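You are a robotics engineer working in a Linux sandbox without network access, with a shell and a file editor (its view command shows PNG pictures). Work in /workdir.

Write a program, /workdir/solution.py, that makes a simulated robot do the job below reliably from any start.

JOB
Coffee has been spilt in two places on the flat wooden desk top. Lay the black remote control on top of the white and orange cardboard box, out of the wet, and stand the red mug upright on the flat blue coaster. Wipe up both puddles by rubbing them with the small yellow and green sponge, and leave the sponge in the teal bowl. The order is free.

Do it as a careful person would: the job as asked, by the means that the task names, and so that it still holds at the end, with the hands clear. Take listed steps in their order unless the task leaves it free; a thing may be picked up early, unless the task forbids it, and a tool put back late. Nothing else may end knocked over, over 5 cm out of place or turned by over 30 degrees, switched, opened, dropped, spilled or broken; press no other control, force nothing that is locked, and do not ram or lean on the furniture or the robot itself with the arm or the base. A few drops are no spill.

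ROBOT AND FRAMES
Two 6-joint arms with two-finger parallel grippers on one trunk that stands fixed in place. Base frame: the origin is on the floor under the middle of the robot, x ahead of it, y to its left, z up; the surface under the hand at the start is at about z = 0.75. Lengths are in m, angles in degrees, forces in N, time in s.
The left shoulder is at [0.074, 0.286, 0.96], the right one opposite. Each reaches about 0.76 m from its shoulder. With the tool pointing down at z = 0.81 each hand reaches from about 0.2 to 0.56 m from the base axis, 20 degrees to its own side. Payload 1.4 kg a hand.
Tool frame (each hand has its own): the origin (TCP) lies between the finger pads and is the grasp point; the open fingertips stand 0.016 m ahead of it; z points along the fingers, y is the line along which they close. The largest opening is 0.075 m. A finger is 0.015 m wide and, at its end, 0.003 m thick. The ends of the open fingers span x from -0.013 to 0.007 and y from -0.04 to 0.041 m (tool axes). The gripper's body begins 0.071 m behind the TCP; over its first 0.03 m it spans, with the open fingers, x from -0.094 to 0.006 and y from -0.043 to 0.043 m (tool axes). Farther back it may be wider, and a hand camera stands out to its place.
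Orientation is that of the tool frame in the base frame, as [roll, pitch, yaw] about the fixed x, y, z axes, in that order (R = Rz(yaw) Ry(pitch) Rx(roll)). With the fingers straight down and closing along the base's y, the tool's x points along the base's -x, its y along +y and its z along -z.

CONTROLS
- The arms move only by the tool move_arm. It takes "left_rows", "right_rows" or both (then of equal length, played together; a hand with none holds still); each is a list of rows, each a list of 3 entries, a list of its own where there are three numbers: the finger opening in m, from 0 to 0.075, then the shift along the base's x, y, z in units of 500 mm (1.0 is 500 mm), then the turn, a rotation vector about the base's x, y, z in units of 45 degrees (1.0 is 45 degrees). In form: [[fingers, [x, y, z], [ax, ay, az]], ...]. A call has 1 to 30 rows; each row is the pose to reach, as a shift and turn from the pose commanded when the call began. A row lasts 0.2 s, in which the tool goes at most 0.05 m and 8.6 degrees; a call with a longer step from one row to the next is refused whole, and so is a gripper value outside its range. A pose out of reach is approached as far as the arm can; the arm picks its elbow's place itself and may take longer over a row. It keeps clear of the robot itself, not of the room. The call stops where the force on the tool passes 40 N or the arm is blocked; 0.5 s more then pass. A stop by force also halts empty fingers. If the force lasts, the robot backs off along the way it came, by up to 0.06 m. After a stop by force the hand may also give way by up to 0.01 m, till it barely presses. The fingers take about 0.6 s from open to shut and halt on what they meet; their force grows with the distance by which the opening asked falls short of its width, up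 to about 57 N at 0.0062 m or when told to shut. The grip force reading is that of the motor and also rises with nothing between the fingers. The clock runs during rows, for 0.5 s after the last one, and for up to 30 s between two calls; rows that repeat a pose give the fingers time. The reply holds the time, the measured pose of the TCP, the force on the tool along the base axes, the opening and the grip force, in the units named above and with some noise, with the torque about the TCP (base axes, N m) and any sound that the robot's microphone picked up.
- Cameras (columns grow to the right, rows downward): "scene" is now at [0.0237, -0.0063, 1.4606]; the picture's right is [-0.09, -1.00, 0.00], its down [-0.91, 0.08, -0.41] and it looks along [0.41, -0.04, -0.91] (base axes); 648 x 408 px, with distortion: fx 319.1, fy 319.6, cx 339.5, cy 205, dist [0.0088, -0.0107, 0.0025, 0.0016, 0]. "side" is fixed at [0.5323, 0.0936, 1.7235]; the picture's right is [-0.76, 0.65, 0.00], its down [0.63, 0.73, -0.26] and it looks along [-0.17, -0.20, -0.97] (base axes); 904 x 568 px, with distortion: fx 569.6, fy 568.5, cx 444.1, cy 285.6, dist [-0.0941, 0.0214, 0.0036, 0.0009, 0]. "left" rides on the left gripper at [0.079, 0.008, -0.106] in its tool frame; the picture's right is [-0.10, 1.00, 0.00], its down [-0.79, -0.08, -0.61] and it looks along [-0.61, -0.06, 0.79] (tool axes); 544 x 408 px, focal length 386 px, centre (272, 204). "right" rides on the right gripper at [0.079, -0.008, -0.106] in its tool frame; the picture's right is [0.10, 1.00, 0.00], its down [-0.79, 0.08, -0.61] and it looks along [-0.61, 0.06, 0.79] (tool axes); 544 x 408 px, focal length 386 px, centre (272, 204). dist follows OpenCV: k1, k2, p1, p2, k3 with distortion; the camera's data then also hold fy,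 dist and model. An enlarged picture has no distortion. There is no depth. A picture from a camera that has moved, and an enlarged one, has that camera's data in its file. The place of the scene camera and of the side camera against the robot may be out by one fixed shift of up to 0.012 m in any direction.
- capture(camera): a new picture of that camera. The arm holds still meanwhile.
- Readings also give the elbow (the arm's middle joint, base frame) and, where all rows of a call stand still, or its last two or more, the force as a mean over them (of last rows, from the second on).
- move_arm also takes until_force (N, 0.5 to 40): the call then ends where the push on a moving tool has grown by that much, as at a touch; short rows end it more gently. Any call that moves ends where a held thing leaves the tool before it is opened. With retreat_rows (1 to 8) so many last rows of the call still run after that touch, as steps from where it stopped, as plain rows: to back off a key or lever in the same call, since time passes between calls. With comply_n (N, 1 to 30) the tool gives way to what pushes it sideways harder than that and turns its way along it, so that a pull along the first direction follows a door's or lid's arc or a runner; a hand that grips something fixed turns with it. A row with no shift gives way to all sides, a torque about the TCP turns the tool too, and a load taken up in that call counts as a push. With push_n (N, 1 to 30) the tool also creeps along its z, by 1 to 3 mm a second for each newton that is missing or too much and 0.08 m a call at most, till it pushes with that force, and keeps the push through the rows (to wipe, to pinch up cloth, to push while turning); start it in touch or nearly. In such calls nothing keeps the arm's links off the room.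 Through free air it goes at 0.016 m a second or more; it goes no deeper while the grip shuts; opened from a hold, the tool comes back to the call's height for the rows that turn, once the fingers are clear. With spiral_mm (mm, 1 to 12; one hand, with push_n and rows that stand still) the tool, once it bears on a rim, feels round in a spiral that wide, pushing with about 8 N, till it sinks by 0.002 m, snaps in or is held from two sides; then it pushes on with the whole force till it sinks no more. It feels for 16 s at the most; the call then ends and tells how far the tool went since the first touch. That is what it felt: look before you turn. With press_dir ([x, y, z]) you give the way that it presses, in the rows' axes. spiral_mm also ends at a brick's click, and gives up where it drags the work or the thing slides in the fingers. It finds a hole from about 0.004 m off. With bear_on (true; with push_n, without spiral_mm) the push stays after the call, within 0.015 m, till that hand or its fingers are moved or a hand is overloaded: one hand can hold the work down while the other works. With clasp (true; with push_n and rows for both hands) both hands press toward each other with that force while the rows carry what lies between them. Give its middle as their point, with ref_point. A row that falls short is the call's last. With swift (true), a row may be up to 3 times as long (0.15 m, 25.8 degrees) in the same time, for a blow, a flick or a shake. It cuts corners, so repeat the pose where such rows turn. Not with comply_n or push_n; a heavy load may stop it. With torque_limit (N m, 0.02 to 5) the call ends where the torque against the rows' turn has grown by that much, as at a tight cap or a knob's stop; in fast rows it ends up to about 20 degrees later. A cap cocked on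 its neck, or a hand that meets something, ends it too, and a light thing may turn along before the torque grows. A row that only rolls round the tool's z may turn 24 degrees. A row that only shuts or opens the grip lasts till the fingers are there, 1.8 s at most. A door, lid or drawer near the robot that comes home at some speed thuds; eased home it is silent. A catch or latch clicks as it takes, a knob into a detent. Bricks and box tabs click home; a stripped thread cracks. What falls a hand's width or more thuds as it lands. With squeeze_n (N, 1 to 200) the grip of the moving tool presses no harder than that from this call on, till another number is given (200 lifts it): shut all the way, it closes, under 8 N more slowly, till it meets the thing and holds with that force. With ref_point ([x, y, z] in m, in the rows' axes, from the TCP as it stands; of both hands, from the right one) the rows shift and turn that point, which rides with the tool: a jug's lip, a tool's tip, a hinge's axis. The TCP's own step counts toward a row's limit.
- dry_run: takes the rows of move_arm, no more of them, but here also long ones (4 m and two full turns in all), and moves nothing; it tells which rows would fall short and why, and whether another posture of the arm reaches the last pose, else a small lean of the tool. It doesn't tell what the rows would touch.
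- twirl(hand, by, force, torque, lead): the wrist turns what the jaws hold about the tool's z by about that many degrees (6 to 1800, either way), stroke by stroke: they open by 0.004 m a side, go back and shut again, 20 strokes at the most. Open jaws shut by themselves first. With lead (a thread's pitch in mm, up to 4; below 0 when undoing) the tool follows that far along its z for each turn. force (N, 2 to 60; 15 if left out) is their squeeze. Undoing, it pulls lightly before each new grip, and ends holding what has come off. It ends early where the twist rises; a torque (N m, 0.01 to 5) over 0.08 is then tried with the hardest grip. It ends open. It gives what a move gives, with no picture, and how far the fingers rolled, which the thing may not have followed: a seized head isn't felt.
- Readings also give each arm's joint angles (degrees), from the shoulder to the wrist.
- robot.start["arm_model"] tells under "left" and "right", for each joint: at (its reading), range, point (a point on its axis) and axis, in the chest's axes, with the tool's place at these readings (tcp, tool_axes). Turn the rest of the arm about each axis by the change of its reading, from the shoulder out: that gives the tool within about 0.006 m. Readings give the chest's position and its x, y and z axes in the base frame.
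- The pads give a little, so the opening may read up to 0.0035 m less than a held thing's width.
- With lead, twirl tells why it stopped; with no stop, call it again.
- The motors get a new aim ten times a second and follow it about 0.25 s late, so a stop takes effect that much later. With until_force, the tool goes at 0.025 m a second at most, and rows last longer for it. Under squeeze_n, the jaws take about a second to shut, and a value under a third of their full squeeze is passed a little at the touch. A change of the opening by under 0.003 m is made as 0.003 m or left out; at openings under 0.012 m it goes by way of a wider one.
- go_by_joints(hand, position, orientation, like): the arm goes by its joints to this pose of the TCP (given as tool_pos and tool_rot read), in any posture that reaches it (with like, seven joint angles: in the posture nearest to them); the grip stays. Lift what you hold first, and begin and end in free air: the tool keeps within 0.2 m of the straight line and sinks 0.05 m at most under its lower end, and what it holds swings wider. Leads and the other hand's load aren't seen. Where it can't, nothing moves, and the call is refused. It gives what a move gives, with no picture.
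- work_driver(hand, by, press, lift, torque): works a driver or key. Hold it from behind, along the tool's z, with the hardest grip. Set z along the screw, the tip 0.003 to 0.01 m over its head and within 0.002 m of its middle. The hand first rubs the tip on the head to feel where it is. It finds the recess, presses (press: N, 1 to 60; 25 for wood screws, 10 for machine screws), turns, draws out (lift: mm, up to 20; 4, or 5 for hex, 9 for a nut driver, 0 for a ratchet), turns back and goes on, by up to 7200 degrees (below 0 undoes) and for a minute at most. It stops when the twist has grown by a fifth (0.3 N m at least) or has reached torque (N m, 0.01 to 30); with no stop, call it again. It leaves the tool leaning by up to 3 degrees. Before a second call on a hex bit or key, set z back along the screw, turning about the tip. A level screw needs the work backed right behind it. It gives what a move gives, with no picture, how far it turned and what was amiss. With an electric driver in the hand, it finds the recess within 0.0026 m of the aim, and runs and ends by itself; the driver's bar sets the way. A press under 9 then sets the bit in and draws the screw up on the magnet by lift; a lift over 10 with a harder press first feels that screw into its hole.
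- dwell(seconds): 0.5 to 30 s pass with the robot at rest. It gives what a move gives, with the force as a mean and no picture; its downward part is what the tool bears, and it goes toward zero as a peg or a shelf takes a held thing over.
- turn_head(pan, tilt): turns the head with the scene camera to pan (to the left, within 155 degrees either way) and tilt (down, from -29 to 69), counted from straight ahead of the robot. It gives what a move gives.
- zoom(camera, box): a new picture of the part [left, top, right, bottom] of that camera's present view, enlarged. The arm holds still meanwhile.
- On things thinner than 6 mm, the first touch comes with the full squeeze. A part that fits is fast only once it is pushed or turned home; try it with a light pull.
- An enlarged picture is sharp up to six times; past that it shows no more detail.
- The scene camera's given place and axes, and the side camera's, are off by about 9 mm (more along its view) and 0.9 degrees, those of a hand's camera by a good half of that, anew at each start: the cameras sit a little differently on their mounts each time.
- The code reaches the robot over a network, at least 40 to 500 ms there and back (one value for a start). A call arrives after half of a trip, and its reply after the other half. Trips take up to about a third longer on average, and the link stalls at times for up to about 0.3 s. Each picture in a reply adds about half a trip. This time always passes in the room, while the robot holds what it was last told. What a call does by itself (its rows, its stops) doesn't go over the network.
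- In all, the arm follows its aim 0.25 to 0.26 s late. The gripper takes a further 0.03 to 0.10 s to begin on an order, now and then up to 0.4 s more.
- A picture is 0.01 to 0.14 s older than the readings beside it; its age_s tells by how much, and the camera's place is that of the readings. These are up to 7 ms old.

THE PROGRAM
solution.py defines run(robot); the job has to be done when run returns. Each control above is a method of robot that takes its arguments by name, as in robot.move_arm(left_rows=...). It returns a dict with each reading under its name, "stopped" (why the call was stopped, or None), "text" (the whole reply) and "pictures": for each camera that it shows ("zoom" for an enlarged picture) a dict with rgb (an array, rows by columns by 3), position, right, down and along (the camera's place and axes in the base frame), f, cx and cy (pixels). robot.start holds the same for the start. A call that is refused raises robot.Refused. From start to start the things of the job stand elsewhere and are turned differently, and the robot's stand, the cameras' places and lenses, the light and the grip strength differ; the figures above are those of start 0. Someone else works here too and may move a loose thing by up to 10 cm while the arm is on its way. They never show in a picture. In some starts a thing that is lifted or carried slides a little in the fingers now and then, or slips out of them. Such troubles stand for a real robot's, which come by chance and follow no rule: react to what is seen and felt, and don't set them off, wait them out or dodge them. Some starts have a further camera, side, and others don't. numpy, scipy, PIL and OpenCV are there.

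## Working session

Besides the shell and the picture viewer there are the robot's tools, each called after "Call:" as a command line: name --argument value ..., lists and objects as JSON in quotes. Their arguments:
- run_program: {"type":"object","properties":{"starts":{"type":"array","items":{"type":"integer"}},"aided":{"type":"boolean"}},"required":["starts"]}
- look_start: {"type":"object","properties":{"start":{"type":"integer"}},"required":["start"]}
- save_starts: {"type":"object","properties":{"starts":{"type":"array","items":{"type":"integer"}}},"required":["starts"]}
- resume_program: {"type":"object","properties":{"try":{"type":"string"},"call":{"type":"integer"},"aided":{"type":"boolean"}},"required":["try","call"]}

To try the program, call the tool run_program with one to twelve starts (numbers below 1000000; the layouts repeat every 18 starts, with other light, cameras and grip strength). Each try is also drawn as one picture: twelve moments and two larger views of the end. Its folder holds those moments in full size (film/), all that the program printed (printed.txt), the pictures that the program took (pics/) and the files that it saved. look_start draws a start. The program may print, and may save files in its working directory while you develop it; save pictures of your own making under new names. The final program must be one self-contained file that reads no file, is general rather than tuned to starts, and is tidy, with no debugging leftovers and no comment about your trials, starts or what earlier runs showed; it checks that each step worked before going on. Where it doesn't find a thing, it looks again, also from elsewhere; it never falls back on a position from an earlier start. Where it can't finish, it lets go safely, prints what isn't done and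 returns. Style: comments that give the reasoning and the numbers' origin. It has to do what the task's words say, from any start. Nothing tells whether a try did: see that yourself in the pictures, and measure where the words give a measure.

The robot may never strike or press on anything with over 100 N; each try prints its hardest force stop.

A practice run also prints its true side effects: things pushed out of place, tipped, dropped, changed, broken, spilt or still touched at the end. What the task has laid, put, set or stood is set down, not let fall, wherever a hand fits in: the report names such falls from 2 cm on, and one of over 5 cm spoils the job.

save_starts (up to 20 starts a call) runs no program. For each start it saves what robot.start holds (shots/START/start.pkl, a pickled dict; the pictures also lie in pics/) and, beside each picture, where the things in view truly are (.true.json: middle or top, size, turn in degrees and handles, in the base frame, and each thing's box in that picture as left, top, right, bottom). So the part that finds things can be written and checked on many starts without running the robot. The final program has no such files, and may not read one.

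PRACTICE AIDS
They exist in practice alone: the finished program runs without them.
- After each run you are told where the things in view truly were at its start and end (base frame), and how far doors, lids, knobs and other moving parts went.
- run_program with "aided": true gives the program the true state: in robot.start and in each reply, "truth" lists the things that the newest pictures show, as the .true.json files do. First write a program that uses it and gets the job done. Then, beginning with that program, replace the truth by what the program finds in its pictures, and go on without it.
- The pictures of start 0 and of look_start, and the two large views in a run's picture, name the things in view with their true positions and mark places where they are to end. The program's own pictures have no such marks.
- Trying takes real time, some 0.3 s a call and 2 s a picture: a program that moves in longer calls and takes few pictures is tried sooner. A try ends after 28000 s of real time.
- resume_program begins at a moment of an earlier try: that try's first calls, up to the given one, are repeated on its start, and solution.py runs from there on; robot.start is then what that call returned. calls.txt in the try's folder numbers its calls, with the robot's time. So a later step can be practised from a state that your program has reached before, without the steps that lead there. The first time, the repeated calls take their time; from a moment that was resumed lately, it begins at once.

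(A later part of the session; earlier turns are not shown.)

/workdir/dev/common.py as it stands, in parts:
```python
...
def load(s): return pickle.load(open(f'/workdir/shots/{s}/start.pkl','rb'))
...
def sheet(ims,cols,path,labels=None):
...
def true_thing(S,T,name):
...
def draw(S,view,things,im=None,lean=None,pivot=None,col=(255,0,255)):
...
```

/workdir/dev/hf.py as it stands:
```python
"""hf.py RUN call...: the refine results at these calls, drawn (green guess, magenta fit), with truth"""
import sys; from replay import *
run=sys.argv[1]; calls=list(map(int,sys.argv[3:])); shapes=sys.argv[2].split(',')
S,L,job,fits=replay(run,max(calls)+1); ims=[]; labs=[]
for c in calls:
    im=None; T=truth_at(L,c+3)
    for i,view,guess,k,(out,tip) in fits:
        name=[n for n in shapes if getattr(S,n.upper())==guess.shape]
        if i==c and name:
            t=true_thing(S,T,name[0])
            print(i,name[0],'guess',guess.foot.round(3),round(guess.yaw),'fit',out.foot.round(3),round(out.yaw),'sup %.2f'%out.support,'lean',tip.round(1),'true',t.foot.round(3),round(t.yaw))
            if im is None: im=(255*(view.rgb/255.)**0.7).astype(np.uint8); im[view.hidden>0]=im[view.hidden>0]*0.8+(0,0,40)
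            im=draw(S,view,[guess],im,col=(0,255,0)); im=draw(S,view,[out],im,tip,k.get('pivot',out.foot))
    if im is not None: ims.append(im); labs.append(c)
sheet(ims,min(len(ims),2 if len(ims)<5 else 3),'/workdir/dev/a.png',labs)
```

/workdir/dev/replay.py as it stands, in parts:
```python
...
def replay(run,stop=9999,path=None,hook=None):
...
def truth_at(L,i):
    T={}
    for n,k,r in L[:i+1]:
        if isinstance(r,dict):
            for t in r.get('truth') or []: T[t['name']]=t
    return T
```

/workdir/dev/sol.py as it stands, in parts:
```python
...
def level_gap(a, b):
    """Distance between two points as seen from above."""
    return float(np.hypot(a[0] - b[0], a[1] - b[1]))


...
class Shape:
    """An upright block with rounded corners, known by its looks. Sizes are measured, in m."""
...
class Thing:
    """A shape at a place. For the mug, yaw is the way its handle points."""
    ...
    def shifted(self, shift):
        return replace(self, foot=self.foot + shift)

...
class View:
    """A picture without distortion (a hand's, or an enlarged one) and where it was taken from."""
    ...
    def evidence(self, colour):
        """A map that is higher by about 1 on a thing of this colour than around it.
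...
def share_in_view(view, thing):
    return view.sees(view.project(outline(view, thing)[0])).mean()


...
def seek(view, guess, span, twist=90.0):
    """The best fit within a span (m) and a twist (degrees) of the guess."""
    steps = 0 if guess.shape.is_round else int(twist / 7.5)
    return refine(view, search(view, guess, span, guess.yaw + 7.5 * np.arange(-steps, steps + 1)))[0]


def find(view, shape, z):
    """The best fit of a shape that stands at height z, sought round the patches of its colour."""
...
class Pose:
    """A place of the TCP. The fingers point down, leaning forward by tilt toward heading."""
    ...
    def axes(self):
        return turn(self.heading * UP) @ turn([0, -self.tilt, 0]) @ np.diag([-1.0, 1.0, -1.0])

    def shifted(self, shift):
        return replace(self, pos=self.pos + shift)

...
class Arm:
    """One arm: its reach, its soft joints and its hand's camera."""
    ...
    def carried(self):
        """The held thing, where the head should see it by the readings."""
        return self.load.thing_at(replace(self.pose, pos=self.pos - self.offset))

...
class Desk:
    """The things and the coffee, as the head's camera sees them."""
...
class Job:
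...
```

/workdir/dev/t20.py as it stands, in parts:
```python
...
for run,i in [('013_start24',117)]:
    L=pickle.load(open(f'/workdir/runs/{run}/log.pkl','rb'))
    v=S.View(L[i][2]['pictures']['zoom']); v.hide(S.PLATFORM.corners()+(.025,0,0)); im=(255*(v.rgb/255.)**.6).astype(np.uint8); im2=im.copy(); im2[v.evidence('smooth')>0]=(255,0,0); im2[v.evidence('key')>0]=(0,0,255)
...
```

View /workdir/dev/a.png

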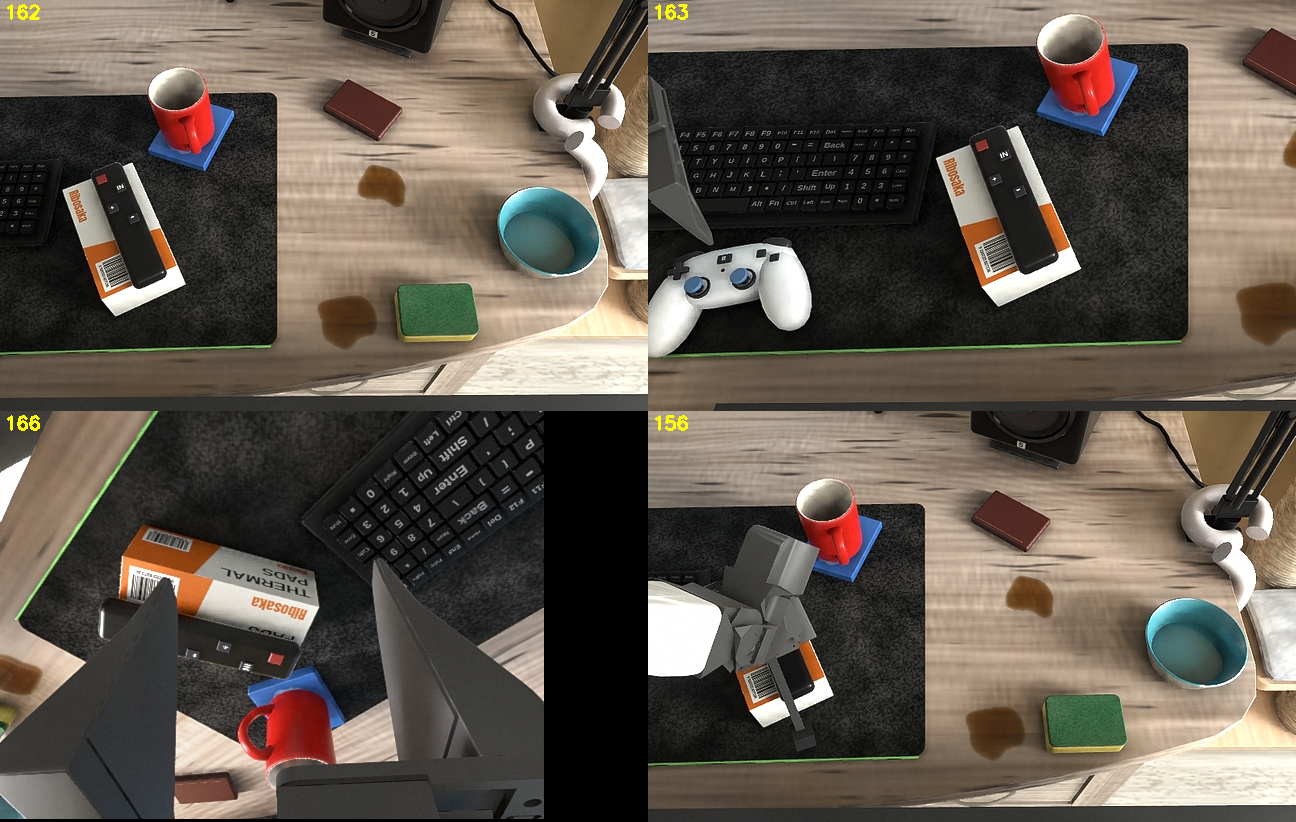

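```bash
cd /workdir/dev; cat > sk.py <<'EOF'
"""sk.py RUNS: every sink() with its steps: descent/lag (mm); and the offsets"""
import sys,io,contextlib; from replay import *
for run in sys.argv[1:]:
    out=[]
    def hook(S,R):
        f=S.Arm.sink; p=S.Arm.play
        def sink(self,floor,give,step):
            rec=[]; i0=R.i; z=[self.pos[2]]
            def play(s,poses):
                p(s,poses); rec.append('%d/%d'%(round((z[0]-s.pos[2])*1000),round((s.pos[2]-s.aim_pos[2])*1000))); z[0]=s.pos[2]
            S.Arm.play=play
            try: r=f(self,floor,give,step)
            finally: S.Arm.play=p
            what=self.load.name if self.load else '-'
            extra=''
            if self.load:
                extra='foot %.3f'%self.carried().foot[2]
            else: extra='over %d'%round((self.pos[2]-floor)*1000)
            out.append(f"{run[-2:]}:{i0} {self.side[0]} {what[:3]} r{S.level_gap(self.pos,self.base):.2f} {'T' if r else 'f'} {extra} off{(self.offset*1000).round().astype(int).tolist()} "+' '.join(rec))
            return r
        S.Arm.sink=sink
    with contextlib.redirect_stdout(io.StringIO()): replay(run,hook=hook)
    print('\n'.join(out),flush=True)
EOF
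(python sk.py 014_start19 014_start24 014_start29 014_start30 014_start32 014_start36 > /tmp/s1.txt &  python sk.py 014_start39 014_start40 014_start45 014_start52 014_start53 014_start57 > /tmp/s2.txt; wait); cat /tmp/s1.txt /tmp/s2.txt | sort -k3,3 -k2,2 -s
```

```text
19:16 l - r0.29 f over 0 off[-7, 12, 3] 7/3 7/3 8/3 9/3 8/3 6/2
19:52 l - r0.50 T over 4 off[0, 15, -7] 13/1 3/6 7/7 7/7 8/7 5/11 0/14
24:16 l - r0.35 f over 0 off[12, -7, 4] 8/4 8/3 9/2 8/3 8/2 5/2
24:52 l - r0.54 f over 1 off[13, -10, 6] -1/4 7/5 6/6 8/7 10/5 0/7 1/8
24:132 l - r0.57 f over -1 off[13, -11, 5] 6/9 9/8 7/9 8/10 11/6
29:21 l - r0.41 f over 0 off[-16, -7, 5] 1/4 8/4 8/4 9/3 8/3 8/4 3/3
29:38 l - r0.39 f over -1 off[-16, -7, 5] 2/5 8/5 8/5 9/4 9/3 7/4 3/3
29:75 l - r0.51 f over 0 off[-19, -11, 5] -1/3 3/7 8/7 7/8 9/7 4/7
29:117 l - r0.60 T over 7 off[10, -11, -4] 26/-14 -17/11 21/-2 -2/5
29:131 l - r0.59 T over 4 off[14, -9, -4] 30/-14 -18/11 19/0 0/5 2/8
30:16 l - r0.37 f over -1 off[-13, 15, 2] 11/1 6/2 7/3 9/2 7/3 9/3 3/2
30:82 l - r0.51 T over 2 off[-10, 14, -3] 6/6 8/6 4/11 10/9 10/6 0/9 0/11 0/13 0/15
32:17 l - r0.34 f over 0 off[5, -9, 3] 8/3 9/2 8/3 8/2 7/4 8/3
32:65 l - r0.54 f over 0 off[11, -22, 10] 11/3 6/4 5/8 10/6 8/6 2/7 1/8
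36:16 l - r0.30 f over 0 off[-14, 0, 5] 8/2 8/1 7/2 9/2 8/1 5/2
36:66 l - r0.56 f over 0 off[3, 5, 0] 6/8 8/9 8/8 9/8 6/9 4/9
39:16 l - r0.31 T over 1 off[5, 7, -5] 12/-3 3/2 8/2 7/3 8/3 8/3 1/5 0/6 0/8 0/10
39:53 l - r0.47 T over 4 off[16, 7, -9] 8/1 6/3 4/7 9/6 6/8 3/12
40:16 l - r0.45 f over 0 off[15, -5, 1] -1/4 6/6 8/6 9/5 8/5 8/5 7/5
40:70 l - r0.56 f over 0 off[15, -6, -3] 8/3 2/9 11/7 6/8 9/7 2/7
45:16 l - r0.39 f over -2 off[16, 4, 19] 15/-4 4/0 6/2 4/4 4/2
45:35 l - r0.58 f over 0 off[17, -9, 17] 20/-8 -5/5 6/7 8/7 8/7 3/7
45:83 l - r0.53 f over 1 off[22, -17, 16] 6/7 9/6 7/7 10/5 7/6
52:16 l - r0.39 f over -1 off[-23, 12, 2] 7/-3 3/2 6/4 8/4 8/4 8/4 3/3
52:65 l - r0.49 f over 0 off[-69, 14, 19] 4/0 2/6 7/7 8/7 9/6 7/6 6/6
52:81 l - r0.52 f over 1 off[-26, 7, -1] 17/0 0/8 10/5 11/2 4/3
53:16 l - r0.35 f over 0 off[3, -5, 9] 7/3 9/2 8/3 8/3 8/2 3/2
53:52 l - r0.57 T over 2 off[16, -6, -1] 12/4 9/3 2/8 8/8 8/9 8/8 0/10
57:16 l - r0.32 f over 1 off[-10, 7, -6] 12/-1 3/4 8/4 8/3 9/2 8/2 2/3 0/5
57:59 l - r0.47 T over 5 off[-1, 7, -11] 5/3 7/4 5/7 10/6 6/7 3/12
19:89 r - r0.25 f over 1 off[-6, 27, 7] 8/2 8/2 9/1 8/0 4/1
24:175 r - r0.30 f over 0 off[12, 1, 1] 9/2 7/3 8/4 9/3 7/3 2/4
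29:177 r - r0.27 f over 0 off[-15, 11, 8] 8/1 8/1 8/1 9/0 5/0
30:117 r - r0.32 f over 1 off[-14, 15, 4] 9/2 7/4 9/3 8/2 8/3
32:107 r - r0.26 f over 0 off[-2, -7, -1] 11/-1 4/2 9/1 7/2 8/2 2/2
36:104 r - r0.30 f over -1 off[-1, 2, 1] 9/3 8/3 8/3 8/3 8/3 2/3
39:83 r - r0.32 f over 0 off[7, 3, 4] 11/-1 6/1 6/3 9/3 8/2
45:119 r - r0.36 f over -1 off[20, 4, 4] 7/1 8/1 7/1 8/1 6/2 2/2
52:116 r - r0.39 f over 0 off[-26, 10, -5] 8/4 9/3 8/3 7/4 8/4 8/4
53:91 r - r0.29 f over 0 off[2, -10, 1] 8/2 8/3 8/3 8/3 8/3 3/3
57:88 r - r0.32 f over -1 off[-10, 1, 4] 12/-1 6/0 6/3 9/1 8/0
19:28 l mug r0.55 T foot 0.765 off[-13, 14, 3] 6/-14 5/-13 4/-13 6/-14 7/-15 2/-13 5/-13 5/-13 2/-10 1/-6 1/-2
24:29 l mug r0.53 T foot 0.772 off[6, -5, 4] 4/-13 5/-13 3/-11 7/-13 4/-11 4/-11 5/-11 1/-7 0/-2 0/3
24:65 l mug r0.53 T foot 0.770 off[7, -8, 6] 7/-28 0/-23 1/-18 6/-19 0/-14 4/-13 4/-12 5/-12 6/-12 4/-12 5/-12 2/-9 0/-5
24:83 l mug r0.49 T foot 0.813 off[-27, 20, 6] 0/-19 0/-14 1/-10 0/-5 0/0 1/4
29:51 l mug r0.50 T foot 0.772 off[-22, -5, 5] 6/-16 5/-16 1/-11 4/-11 5/-10 5/-10 6/-11 5/-10 2/-7 0/-3 0/2
29:87 l mug r0.49 T foot 0.767 off[-25, -10, 5] 5/-23 2/-19 3/-18 3/-16 2/-12 2/-10 6/-10 4/-10 4/-9 6/-10 5/-10 2/-6
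30:29 l mug r0.58 T foot 0.772 off[-19, 16, 2] 6/-22 4/-21 2/-18 3/-16 5/-16 6/-17 2/-14 4/-14 1/-9 0/-5
30:44 l mug r0.59 T foot 0.772 off[-21, 3, 2] -15/-16 1/-12 11/-19 5/-19 7/-20 4/-19 2/-16 3/-14 1/-9 0/-5
30:59 l mug r0.58 T foot 0.772 off[-25, 8, 2] -5/-20 7/-22 5/-22 2/-19 2/-16 7/-18 3/-16 3/-14 0/-9
32:30 l mug r0.51 T foot 0.780 off[-1, -8, 3] 8/-15 5/-15 3/-13 2/-10 6/-11 1/-7 1/-3 1/0
32:43 l mug r0.51 T foot 0.780 off[4, -22, 3] 10/-14 5/-14 4/-13 -1/-7 9/-11 1/-7 1/-3 1/1
36:28 l mug r0.58 T foot 0.765 off[-20, 2, 5] 7/-23 4/-22 1/-18 3/-16 5/-16 4/-16 5/-16 2/-13 0/-8 0/-3
36:43 l mug r0.58 T foot 0.765 off[-10, 5, 5] 4/-21 6/-23 5/-23 1/-19 1/-15 9/-19 3/-17 1/-13 0/-8
39:32 l mug r0.54 T foot 0.774 off[-1, 9, -5] 9/-20 4/-19 1/-15 4/-14 4/-14 4/-13 0/-8 1/-4
40:29 l mug r0.58 T foot 0.766 off[9, -3, 1] 8/-23 5/-23 4/-22 1/-18 4/-17 3/-15 6/-16 5/-15 5/-15 1/-11
40:44 l mug r0.59 T foot 0.767 off[17, -12, 1] 3/-25 3/-23 -1/-17 9/-21 2/-18 4/-17 6/-18 5/-18 2/-15 0/-11 0/-5
45:47 l mug r0.66 T foot 0.773 off[11, -8, 17] 1/-18 12/-25 0/-20 3/-18 6/-19 3/-17 6/-17 7/-19 8/-22 3/-21 0/-16 0/-11
52:30 l mug r0.63 T foot 0.773 off[-29, 13, 2] 4/-22 3/-20 4/-19 3/-17 5/-17 5/-17 1/-13 1/-8
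52:43 l mug r0.63 T foot 0.773 off[-32, 0, 2] -14/-22 7/-24 1/-21 3/-19 4/-18 5/-18 0/-13 0/-8
53:28 l mug r0.63 T foot 0.763 off[-3, -3, 9] 8/-22 3/-21 7/-23 2/-20 1/-17 8/-19 2/-16 4/-16 0/-11
57:31 l mug r0.54 T foot 0.772 off[-16, 9, -6] 4/-18 6/-19 0/-14 4/-13 6/-14 5/-14 2/-11 1/-7 0/-2
19:65 l rem r0.43 T foot 0.821 off[0, 15, -7] 3/0 5/0 3/2 5/2 5/2 5/2 6/1 4/2 5/2 2/5 2/9
24:145 l rem r0.46 T foot 0.831 off[13, -11, 5] 16/-13 2/-10 4/-9 3/-7 4/-5 5/-5 3/-2
29:142 l rem r0.32 T foot 0.815 off[14, -9, -4] 5/-5 0/0 6/-1 4/0 5/0 6/-1 5/-1 6/-2 5/-2 5/-2 4/-1 2/2 1/6
30:97 l rem r0.46 T foot 0.825 off[-10, 14, -3] 15/-10 4/-9 5/-9 4/-8 3/-6 4/-5 5/-5 3/-3
32:79 l rem r0.40 T foot 0.809 off[11, -22, 10] 3/3 10/-2 1/2 6/1 4/2 6/1 4/2 5/2 6/1 5/1 5/1 5/1 2/4 1/8
36:78 l rem r0.47 T foot 0.813 off[3, 5, 0] 5/-3 5/-2 4/-1 3/1 5/1 4/2 5/1 4/2 6/1 4/2 5/2 4/3 1/7
39:65 l rem r0.45 T foot 0.840 off[16, 7, -9] 10/-6 6/-7 2/-4 3/-2 2/1 3/3
40:82 l rem r0.37 T foot 0.809 off[15, -6, -3] 7/-7 -1/-2 3/0 5/-1 4/0 5/0 6/-1 5/0 5/0 5/0 5/0 5/0 1/3 0/8
45:95 l rem r0.45 T foot 0.815 off[22, -17, 16] 2/-2 6/-3 4/-2 5/-2 5/-2 4/-1 5/-1 6/-2 5/-2 5/-2 3/0 1/4
52:92 l rem r0.43 T foot 0.812 off[-26, 7, -1] -1/-6 9/-10 -1/-4 0/1 6/0 4/1 5/1 5/1 5/0 5/0 4/1 2/4
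53:65 l rem r0.42 T foot 0.812 off[16, -6, -1] 4/-8 1/-4 1/0 4/1 5/1 5/2 5/1 5/1 4/2 6/1 5/1 4/2 1/6 0/10
57:71 l rem r0.45 T foot 0.842 off[-1, 7, -11] 14/-10 2/-7 7/-8 1/-4 1/0
19:104 r spo r0.35 T foot 0.754 off[-6, 27, 7] 5/4 3/5 5/5 5/4 4/4 3/5 5/4 3/5 2/6 2/9
19:125 r spo r0.49 T foot 0.756 off[-6, 27, 7] 3/3 3/5 3/5 3/6 6/4 3/6 4/6 4/5 1/8 1/11
19:154 r spo r0.45 T foot 0.786 off[-7, 28, 7] 5/-2 4/-1 6/-1 1/3 9/-1 1/3 5/3 5/3 5/3 3/5
24:189 r spo r0.36 T foot 0.753 off[12, 1, 1] 6/4 4/3 3/4 4/4 5/3 3/4 4/3 3/4 2/6 2/8
24:209 r spo r0.51 T foot 0.768 off[16, -1, 1] 4/2 1/4 6/3 0/6 4/6 3/7
24:231 r spo r0.42 T foot 0.758 off[8, -4, 1] 4/3 5/3 3/5 6/4 5/4 5/5 5/4 4/5 5/5 5/5 5/5 4/6 4/7 5/7 4/8 3/10 3/12
29:192 r spo r0.35 T foot 0.756 off[-15, 11, 8] 6/3 4/3 4/2 4/3 4/3 3/3 3/4 2/6 3/7
29:211 r spo r0.49 T foot 0.760 off[-22, 25, 8] 4/3 2/6 4/6 4/6 3/7 3/7 5/7 3/8 1/11
29:236 r spo r0.33 T foot 0.760 off[-15, 12, 8] 4/-1 4/0 2/3 6/3 5/3 5/3 4/4 4/4 4/5 3/7 5/7 5/7 6/7 5/7 4/8 3/9
30:131 r spo r0.39 T foot 0.756 off[-14, 15, 4] 4/3 4/2 5/1 1/4 5/3 4/3 5/3 2/4 1/7
30:150 r spo r0.53 T foot 0.773 off[-12, 18, 4] 4/2 2/4 6/3 1/6 2/8
30:171 r spo r0.44 T foot 0.780 off[-23, 17, 4] 7/1 6/0 2/3 6/2 1/6 4/7 5/6 5/6 5/7 4/7 5/8 4/9
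32:123 r spo r0.29 T foot 0.753 off[-2, -7, -1] 6/3 5/2 6/0 4/0 4/0 2/1 4/1 2/3 3/4
32:142 r spo r0.46 T foot 0.749 off[3, -14, -1] 2/5 3/6 4/6 4/6 4/6 3/7 4/7 4/7 5/6 3/7 2/9 1/12
32:170 r spo r0.47 T foot 0.751 off[3, -17, -1] 4/0 5/0 3/2 1/6 8/3 2/6 6/6 7/4 3/5 5/5 6/4 5/4 4/5 6/4 5/4 5/5 2/7 2/10
36:119 r spo r0.35 T foot 0.750 off[-1, 2, 1] 6/4 5/2 4/2 4/3 4/3 3/3 4/3 4/4 4/4 2/6 2/9
36:140 r spo r0.50 T foot 0.753 off[-2, 9, 1] 5/2 2/3 5/3 1/5 3/7 4/6 4/6 4/6 4/6 1/8
36:166 r spo r0.45 T foot 0.761 off[2, 6, 1] 6/1 5/1 3/3 3/5 7/3 3/5 5/5 5/5 6/4 4/5 5/5 5/5 4/6 3/8 4/9 4/10
39:98 r spo r0.42 T foot 0.753 off[7, 3, 4] 7/4 4/5 6/3 4/2 3/3 3/4 4/4 4/4 3/6 2/8
39:118 r spo r0.55 T foot 0.753 off[4, 5, 4] 3/4 3/5 4/5 3/6 3/7 5/7 5/6 6/4 2/6 2/8
39:145 r spo r0.46 T foot 0.753 off[9, 4, 4] 4/2 2/5 5/5 4/6 6/5 6/4 4/5 5/5 5/5 5/5 5/5 5/5 5/5 5/5 4/6 4/7 3/9 2/12
45:134 r spo r0.45 T foot 0.759 off[20, 4, 4] 9/2 4/2 3/3 5/2 3/3 5/3 2/4 2/6
45:152 r spo r0.59 T foot 0.772 off[20, 4, 4] 5/2 0/6 8/3 1/6 3/7
45:174 r spo r0.50 T foot 0.776 off[15, 10, 4] 5/2 2/5 7/3 4/4 5/4 4/4 6/4 5/4 4/5 4/6 4/7 3/8 3/10
52:131 r spo r0.45 T foot 0.758 off[-26, 10, -5] 8/5 6/4 6/1 5/0 4/1 3/1 2/3 3/5
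52:149 r spo r0.60 T foot 0.754 off[-23, 7, -5] 5/3 0/7 5/6 3/7 5/6 4/6 5/5 4/5 3/5 0/9
52:176 r spo r0.40 T foot 0.762 off[-27, 9, -5] 6/-1 6/-1 4/0 2/3 5/3 6/2 5/2 4/3 5/3 5/3 5/3 4/4 4/4 5/5 4/6
53:106 r spo r0.35 T foot 0.750 off[2, -10, 1] 6/4 4/4 4/4 4/4 4/4 4/4 4/4 4/4 3/5 2/7 2/9
53:129 r spo r0.52 T foot 0.763 off[3, 3, 1] 5/1 1/4 6/2 1/5 5/4 2/6 3/6
53:152 r spo r0.43 T foot 0.757 off[1, -3, 1] 7/-1 5/-1 1/3 5/3 4/4 5/4 5/4 5/4 5/4 6/3 4/4 4/5 6/4 3/6 4/7 3/8 2/11
57:103 r spo r0.42 T foot 0.750 off[-10, 1, 4] 5/4 3/5 4/4 3/5 5/4 3/4 3/5 4/5 4/5 2/6 2/9
57:124 r spo r0.55 T foot 0.772 off[-10, 1, 4] 4/2 4/2 4/2 0/6 3/7
57:146 r spo r0.45 T foot 0.780 off[-20, 2, 4] 7/0 5/0 4/1 2/5 5/4 4/5 5/5 5/5 4/6 5/6 4/7 3/9
```

```bash
cd /workdir/dev; python hf.py 014_start29 remote 115 117 129 131; cp a.png b.png; python hf.py 014_start52 remote 63 65 79 81; python - <<'EOF'
import cv2,numpy as np
a=cv2.imread('/workdir/dev/a.png');b=cv2.imread('/workdir/dev/b.png'); print(a.shape,b.shape)
cv2.imwrite('/workdir/dev/a.png',cv2.resize(np.hstack([b,a]),None,fx=.85,fy=.85,interpolation=cv2.INTER_AREA))
EOF
```

```text
While standing the mug on the coaster: something has been moved.
While standing the mug on the coaster: the left arm was stopped: stopped in row 5 (left hand): the held thing left the tool; the commanded pose is now the measured one.
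While laying the remote on the box: something has been moved.
While laying the remote on the box: the left hand has met something on its way down.
115 remote guess [0.598 0.002 0.739] 3 fit [0.617 0.004 0.739] 3 sup 0.72 lean [-0.2 -0.7  0. ] true [0.579 0.008 0.75 ] 3
117 remote guess [0.609 0.004 0.743] 3 fit [0.609 0.005 0.746] 4 sup 0.69 lean [-0.1  0.3  0. ] true [0.579 0.008 0.75 ] 3
129 remote guess [0.617 0.001 0.734] 3 fit [0.618 0.003 0.736] 4 sup 0.73 lean [-0.4 -0.3  0. ] true [0.579 0.008 0.75 ] 3
131 remote guess [0.614 0.007 0.744] 4 fit [0.613 0.007 0.746] 5 sup 0.60 lean [-0.  -0.2  0. ] true [0.579 0.008 0.75 ] 3
While laying the remote on the box: the fingers didn't close properly on the remote.
63 remote guess [0.524 0.05  0.764] 1 fit [0.503 0.052 0.778] 3 sup 0.78 lean [ 0.6 -0.7  0. ] true [0.54 0.05 0.75] 0
65 remote guess [0.503 0.052 0.77 ] 3 fit [0.503 0.052 0.769] 2 sup 0.85 lean [ 0.1 -0.1  0. ] true [0.54 0.05 0.75] 0
79 remote guess [0.542 0.063 0.753] -4 fit [0.543 0.063 0.747] -1 sup 0.90 lean [0.4 0.4 0. ] true [0.541 0.061 0.75 ] -5
81 remote guess [0.551 0.055 0.747] -1 fit [0.55  0.056 0.749] -2 sup 0.79 lean [0.  0.2 0. ] true [0.541 0.061 0.75 ] -5
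(816, 1088, 3) (816, 1088, 3)
```

View /workdir/dev/a.png

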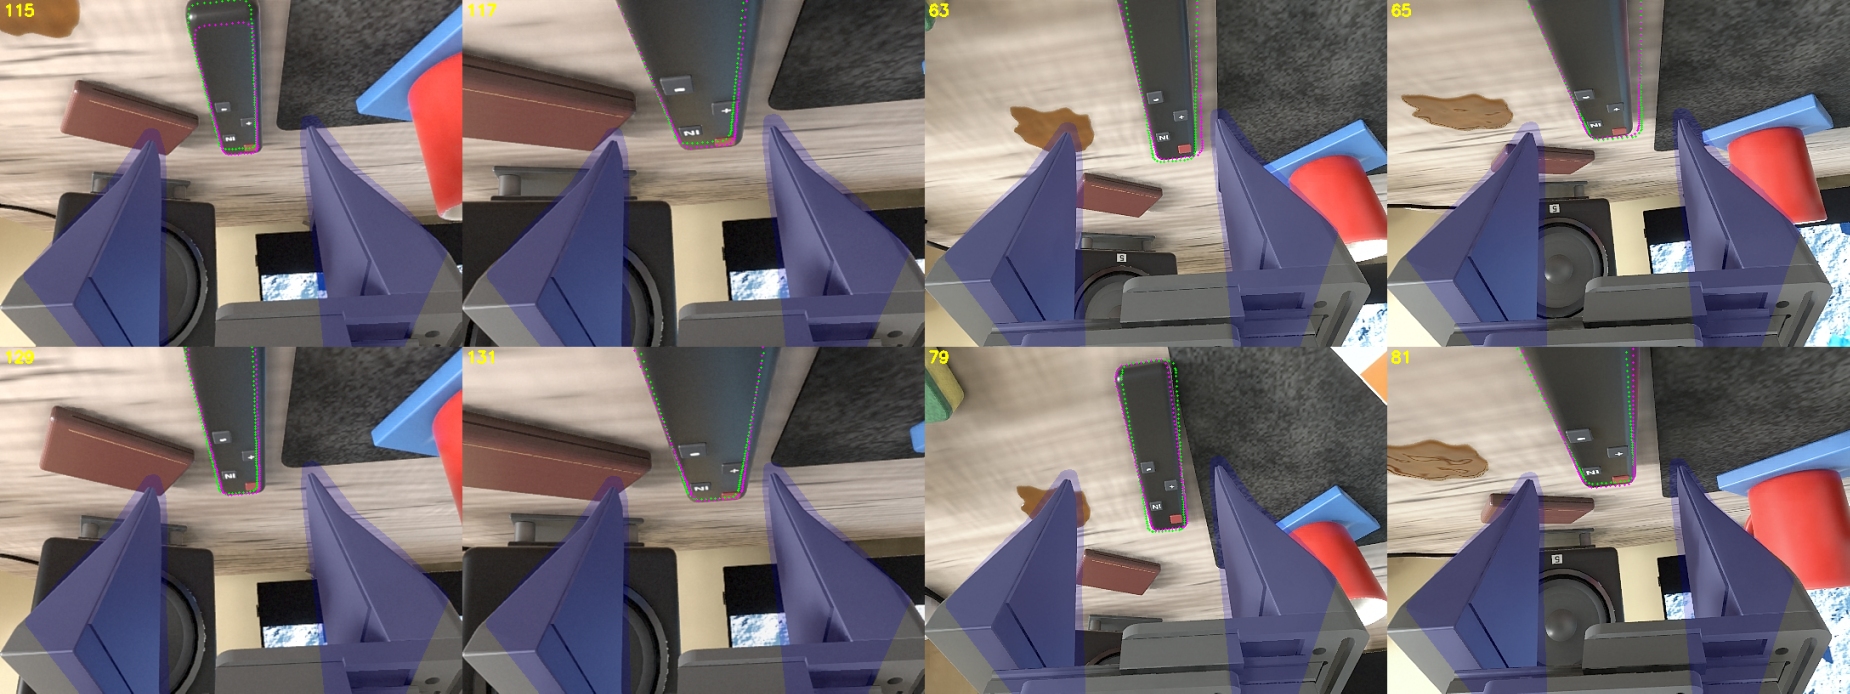

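```bash
cd /workdir/dev; cat > sl.py <<'EOF'
"""collect sight_load cases"""
import sys,io,contextlib; from replay import *
cases=[]
for run in sys.argv[2:]:
    def hook(S,R):
        f=S.Job.sight_load; P=S.Desk.picture; last={}
        def picture(self,*a): last['v']=P(self,*a); return last['v']
        def sl(self,arm,z):
            c=arm.carried(); r=f(self,arm,z); v=last['v']; T=truth_at(R.L,R.i); name=arm.load.name
            base='coaster' if name=='mug' else 'bowl'
            err=self.desk.things[base].foot-true_thing(S,T,base).foot; t=true_thing(S,T,name)
            cases.append(dict(run=run,i=R.i,name=name,pic=dict(rgb=v.rgb,f=v.f,cx=v.centre[0]+.5,cy=v.centre[1]+.5,position=v.pos,right=v.axes[:,0],down=v.axes[:,1],along=v.axes[:,2]),hidden=v.hidden.copy(),foot=np.r_[c.foot[:2],z],yaw=c.yaw,true=t.foot+err,tyaw=t.yaw,corr=r,tilt=T[name].get('tilt'),base=(self.desk.things[base].foot,self.desk.things[base].yaw)))
            return r
        S.Job.sight_load=sl; S.Desk.picture=picture
    try:
        with contextlib.redirect_stdout(io.StringIO()): replay(run,hook=hook)
    except Exception as e: print(run,repr(e))
pickle.dump(cases,open(sys.argv[1],'wb'))
EOF
(python sl.py /tmp/sl1.pkl 014_start19 014_start24 014_start29 014_start30 014_start32 014_start36 &  python sl.py /tmp/sl2.pkl 014_start39 014_start40 014_start45 014_start52 014_start53 014_start57; wait)
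python - <<'EOF'
from common import *
C=pickle.load(open('/tmp/sl1.pkl','rb'))+pickle.load(open('/tmp/sl2.pkl','rb'))
ims=[];labs=[]
for c in C:
    print(c['run'][-2:],c['i'],c['name'],'tilt',c['tilt'],'guess-true',((c['foot']-c['true'])[:2]*1000).round(),'after',((c['foot']-c['corr']-c['true'])[:2]*1000).round())
    if c['name']=='mug':
        im=c['pic']['rgb'].copy(); im[c['hidden']>0]=im[c['hidden']>0]*0.85+(0,35,0); ims.append(im[40:370,160:500]); labs.append(c['run'][-2:]+':%d'%c['i'])
sheet(ims,6,'a.png',labs)
EOF
```

```text
19 41 mug tilt 3 guess-true [6. 3.] after [6. 3.]
19 115 sponge tilt None guess-true [-9. 10.] after [-9. 10.]
19 136 sponge tilt None guess-true [-2. -0.] after [-1. -1.]
19 166 sponge tilt None guess-true [ 3. -9.] after [-4. -1.]
24 41 mug tilt 7 guess-true [ 4. -8.] after [ 4. -8.]
24 80 mug tilt 3 guess-true [ 2. -5.] after [ 36. -33.]
24 91 mug tilt 4 guess-true [ 39. -35.] after [ 39. -35.]
24 200 sponge tilt None guess-true [-0. -4.] after [-4. -1.]
24 216 sponge tilt None guess-true [-4. -5.] after [ 4. -2.]
29 64 mug tilt 13 guess-true [-11. -13.] after [-11. -13.]
29 101 mug tilt 1 guess-true [ 5. -4.] after [ 5. -4.]
29 202 sponge tilt None guess-true [-8.  9.] after [-1. -5.]
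29 221 sponge tilt None guess-true [  7. -16.] after [-1. -3.]
30 41 mug tilt 8 guess-true [ 1. -7.] after [3. 6.]
30 56 mug tilt 8 guess-true [1. 6.] after [5. 1.]
30 70 mug tilt 8 guess-true [7. 2.] after [4. 6.]
30 141 sponge tilt None guess-true [-2.  3.] after [-3. -0.]
30 156 sponge tilt None guess-true [-2. -4.] after [ 9. -3.]
30 185 sponge tilt None guess-true [ 9. -3.] after [-3. -0.]
32 40 mug tilt 4 guess-true [  3. -13.] after [-1.  2.]
32 53 mug tilt 4 guess-true [-2. -1.] after [-3.  0.]
32 133 sponge tilt None guess-true [  4. -12.] after [-1. -5.]
32 155 sponge tilt None guess-true [-3. -3.] after [-3. -1.]
36 40 mug tilt 3 guess-true [11.  5.] after [1. 1.]
36 54 mug tilt 2 guess-true [2. 1.] after [1. 1.]
36 131 sponge tilt None guess-true [2. 5.] after [ 3. -2.]
36 151 sponge tilt None guess-true [ 6. -5.] after [ 2. -2.]
39 42 mug tilt 7 guess-true [ 6. -9.] after [ 6. -9.]
39 109 sponge tilt None guess-true [-2. -1.] after [ 1. -3.]
39 129 sponge tilt None guess-true [ 5. -3.] after [-1. -2.]
40 41 mug tilt 1 guess-true [ 8. -8.] after [0. 1.]
40 57 mug tilt 2 guess-true [-1.  2.] after [2. 0.]
45 61 mug tilt 0 guess-true [4. 6.] after [4. 6.]
45 143 sponge tilt None guess-true [-3.  9.] after [-3.  9.]
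45 158 sponge tilt None guess-true [2. 5.] after [ 6. -1.]
52 40 mug tilt 5 guess-true [-1. -7.] after [2. 6.]
52 53 mug tilt 5 guess-true [3. 6.] after [3. 5.]
52 140 sponge tilt None guess-true [-2.  2.] after [-5.  5.]
52 160 sponge tilt None guess-true [-5.  8.] after [-0.  5.]
53 39 mug tilt 1 guess-true [-2. -6.] after [-1. -2.]
53 118 sponge tilt None guess-true [1. 8.] after [-1. -5.]
53 137 sponge tilt None guess-true [ 2. -9.] after [ 4. -4.]
57 42 mug tilt 5 guess-true [ 6. -8.] after [ 6. -8.]
57 115 sponge tilt None guess-true [-3.  1.] after [-3.  1.]
57 130 sponge tilt None guess-true [ 0. -2.] after [11. -4.]
57 160 sponge tilt None guess-true [10. -3.] after [-0. -1.]
```

View /workdir/dev/a.png

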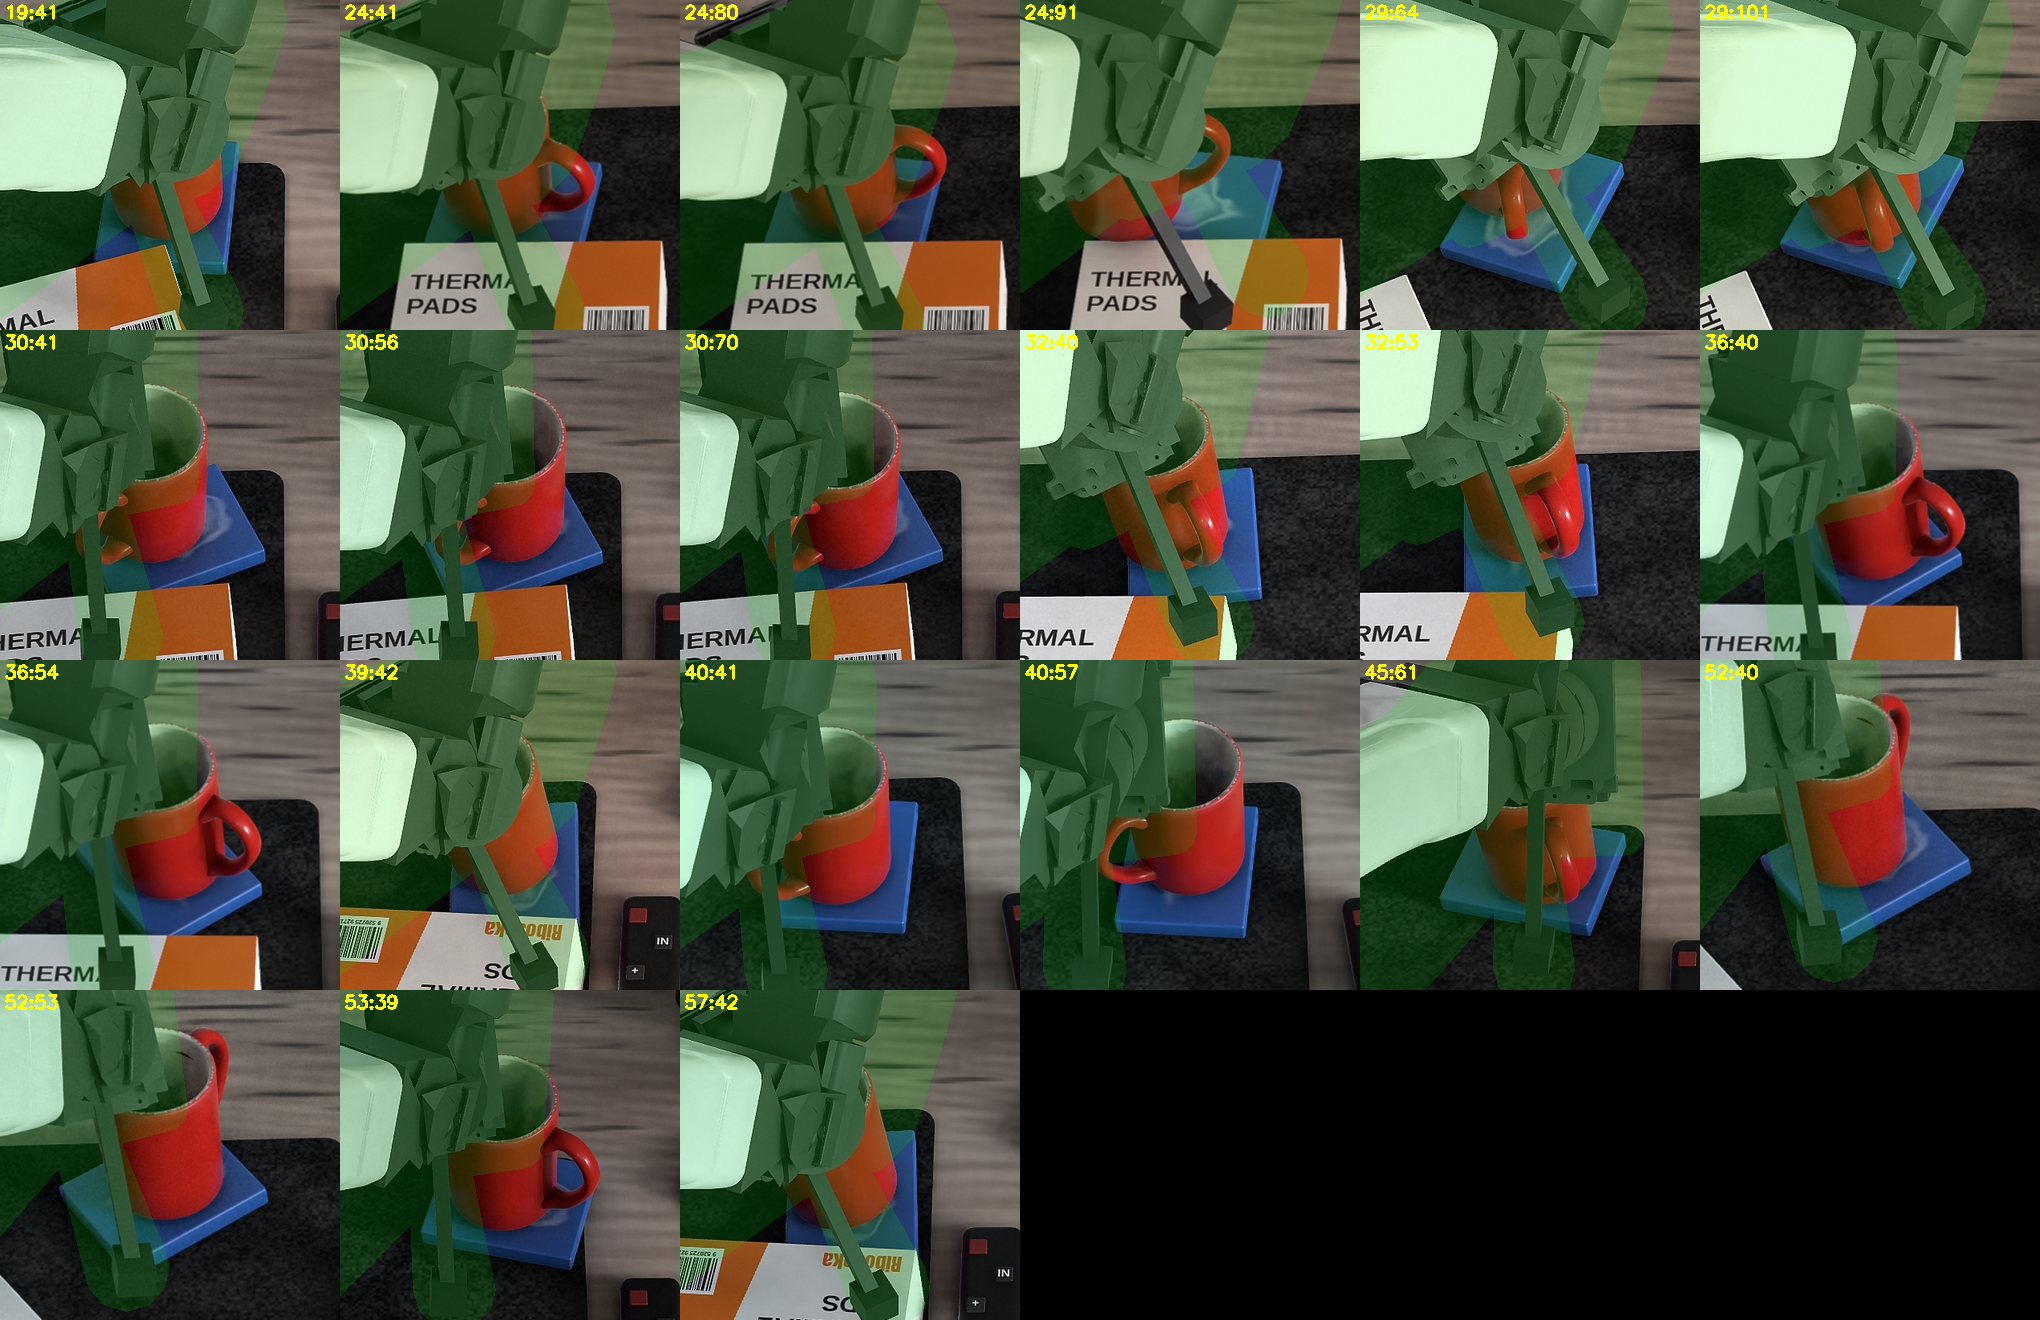

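```bash
cd /workdir/dev; cat > t21.py <<'EOF'
from common import *
import sol as S
C=pickle.load(open('/tmp/sl1.pkl','rb'))+pickle.load(open('/tmp/sl2.pkl','rb'))
ims=[];labs=[]
for c in C:
    if c['name']!='mug': continue
    out=f"{c['run'][-2:]}:{c['i']:3d} tilt {c['tilt']:2d} guess {((c['foot']-c['true'])[:2]*1000).round()}"
    for mode in ('unhide','none'):
        v=S.View(c['pic']); v.hidden=c['hidden'].copy()
        if mode=='none': v.hidden[:]=0
        else:
            m=np.maximum(v.evidence('red'),v.evidence('blue')).astype(np.uint8)
            m=cv2.erode(cv2.dilate(m,np.ones((9,9),np.uint8)),np.ones((15,15),np.uint8))
            v.hidden&=1-m
        f=S.seek(v,S.Thing(S.MUG,c['foot'],c['yaw']),0.028,0.0)
        out+=f"  | {mode} {((f.foot-c['true'])[:2]*1000).round()} sup {f.support:.2f} share {S.share_in_view(v,f):.2f}"
        if mode=='unhide':
            im=v.rgb.copy(); im[v.hidden>0]=im[v.hidden>0]*0.85+(0,35,0); im=draw(S,v,[f],im,col=(255,255,0)); ims.append(im[40:370,160:500]); labs.append(c['run'][-2:]+':%d'%c['i'])
    print(out)
sheet(ims,6,'a.png',labs)
EOF
python t21.py
```

```text
19: 41 tilt  3 guess [6. 3.]  | unhide [3. 4.] sup 0.78 share 0.27  | none [3. 3.] sup 0.34 share 1.00
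24: 41 tilt  7 guess [ 4. -8.]  | unhide [ 21. -19.] sup 0.24 share 0.24  | none [ 8. -2.] sup 0.32 share 1.00
24: 80 tilt  3 guess [ 2. -5.]  | unhide [-2.  3.] sup 0.38 share 0.13  | none [ 6. -4.] sup 0.20 share 1.00
24: 91 tilt  4 guess [ 39. -35.]  | unhide [ 78. -18.] sup 0.39 share 0.21  | none [ 18. -31.] sup 0.14 share 1.00
29: 64 tilt 13 guess [-11. -13.]  | unhide [-21. -28.] sup 0.24 share 0.33  | none [-28. -32.] sup 0.12 share 1.00
29:101 tilt  1 guess [ 5. -4.]  | unhide [-4.  1.] sup 0.40 share 0.17  | none [-3.  1.] sup 0.18 share 1.00
30: 41 tilt  8 guess [ 1. -7.]  | unhide [3. 6.] sup 0.74 share 0.41  | none [3. 6.] sup 0.33 share 1.00
30: 56 tilt  8 guess [1. 6.]  | unhide [5. 1.] sup 0.50 share 0.65  | none [5. 1.] sup 0.32 share 1.00
30: 70 tilt  8 guess [7. 2.]  | unhide [4. 6.] sup 0.50 share 0.60  | none [4. 6.] sup 0.32 share 1.00
32: 40 tilt  4 guess [  3. -13.]  | unhide [0. 2.] sup 0.69 share 0.45  | none [0. 2.] sup 0.53 share 1.00
32: 53 tilt  4 guess [-2. -1.]  | unhide [1. 0.] sup 0.72 share 0.48  | none [7. 2.] sup 0.54 share 1.00
36: 40 tilt  3 guess [11.  5.]  | unhide [1. 1.] sup 0.72 share 0.46  | none [ 4. -3.] sup 0.39 share 1.00
36: 54 tilt  2 guess [2. 1.]  | unhide [1. 1.] sup 0.74 share 0.45  | none [0. 1.] sup 0.44 share 1.00
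39: 42 tilt  7 guess [ 6. -9.]  | unhide [7. 1.] sup 0.75 share 0.32  | none [7. 1.] sup 0.38 share 1.00
40: 41 tilt  1 guess [ 8. -8.]  | unhide [0. 1.] sup 0.84 share 0.59  | none [-0.  1.] sup 0.63 share 1.00
40: 57 tilt  2 guess [-1.  2.]  | unhide [2. 0.] sup 0.75 share 0.74  | none [2. 0.] sup 0.55 share 1.00
45: 61 tilt  0 guess [4. 6.]  | unhide [-2.  1.] sup 0.35 share 0.12  | none [-1.  0.] sup 0.33 share 1.00
52: 40 tilt  5 guess [-1. -7.]  | unhide [3. 5.] sup 0.85 share 0.36  | none [4. 5.] sup 0.51 share 1.00
52: 53 tilt  5 guess [3. 6.]  | unhide [4. 5.] sup 0.59 share 0.48  | none [4. 5.] sup 0.46 share 1.00
53: 39 tilt  1 guess [-2. -6.]  | unhide [-1. -2.] sup 0.82 share 0.39  | none [-2. -1.] sup 0.55 share 1.00
57: 42 tilt  5 guess [ 6. -8.]  | unhide [ 3. -1.] sup 0.67 share 0.35  | none [ 3. -0.] sup 0.33 share 1.00
```

```bash
cd /workdir; rm -rf src_v14; cp -r src src_v14; cd dev; python - <<'EOF'
import json
t=[t for t in json.load(open('/workdir/shots/0/pics/000_scene.true.json'))['things'] if 'wallet' in t['name']] if __import__('os').path.exists('/workdir/shots/0/pics/000_scene.true.json') else None
print(t)
EOF
ls /workdir/shots/0/pics; python - <<'EOF'
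import sys; sys.path.insert(0,'/workdir/dev')
from common import *
import sol as S
cam=np.array([0.079,0.008,-0.106]); ax=np.array([[-0.10,1.0,0],[-0.79,-0.08,-0.61],[-0.61,-0.06,0.79]])
for back in (0,0.045):
  for tilt in (10,20,30,40):
    p=S.Pose(np.array([-back,0,0.009]),0,tilt); p=p.shifted(-p.axes@S.LOOK_AT); out=[]
    for x in (-0.115,-0.09,0.09,0.115):
        o=ax@((np.array([x,0,0.018])-p.pos)@p.axes-cam); out.append(int(204+386*o[1]/o[2]))
    print(back,tilt,p.pos.round(3),out)
EOF
```

```text
[{'name': 'leather wallet', 'centre': [0.663, -0.137, 0.757], 'corners': [[0.72, -0.117, 0.756], [0.665, -0.076, 0.758], [0.605, -0.157, 0.756], [0.662, -0.198, 0.756]], 'top_z': 0.763, 'box': [339, 88, 382, 121]}]
000_left.json
000_left.png
000_left.true.json
000_right.json
000_right.png
000_right.true.json
000_scene.json
000_scene.png
000_scene.true.json
000_side.json
000_side.png
000_side.true.json
0 10 [-0.057  0.     0.131] [-84, -20, 220, 239]
0 20 [-0.077  0.     0.119] [-63, -1, 206, 221]
0 30 [-0.095  0.     0.104] [-28, 24, 191, 202]
0 40 [-0.11   0.     0.086] [17, 56, 175, 182]
0.045 10 [-0.102  0.     0.131] [22, 67, 252, 267]
0.045 20 [-0.122  0.     0.119] [37, 78, 231, 243]
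0.045 30 [-0.14   0.     0.104] [57, 90, 210, 219]
0.045 40 [-0.155  0.     0.086] [80, 104, 188, 194]
```

```bash
cd /workdir/dev; python - <<'EOF'
from common import *
import sol as S
for run in ('014_start24','014_start29','014_start45','014_start57','014_start39'):
    L=pickle.load(open(f'/workdir/runs/{run}/log.pkl','rb')); i=[i for i,e in enumerate(L) if e[0]=='zoom'][1]
    v=S.View(L[i][2]['pictures']['zoom']); out=[]
    for l,w in ((.105,.08),(.104,.074),(.102,.072),(.100,.070),(.098,.068),(.1,.066)):
        out.append('%.2f'%S.find(v,S.Shape('leather',l,w,.013,.004,.002),.75).support)
    print(run,out)
EOF
```

```text
014_start24 ['0.57', '0.65', '0.78', '1.00', '1.00', '1.00']
014_start29 ['0.66', '0.81', '0.97', '1.00', '0.85', '1.00']
014_start45 ['0.64', '0.72', '1.00', '1.00', '1.00', '1.00']
014_start57 ['0.62', '0.76', '0.93', '0.96', '0.99', '0.97']
014_start39 ['0.62', '0.71', '0.99', '1.00', '1.00', '1.00']
```

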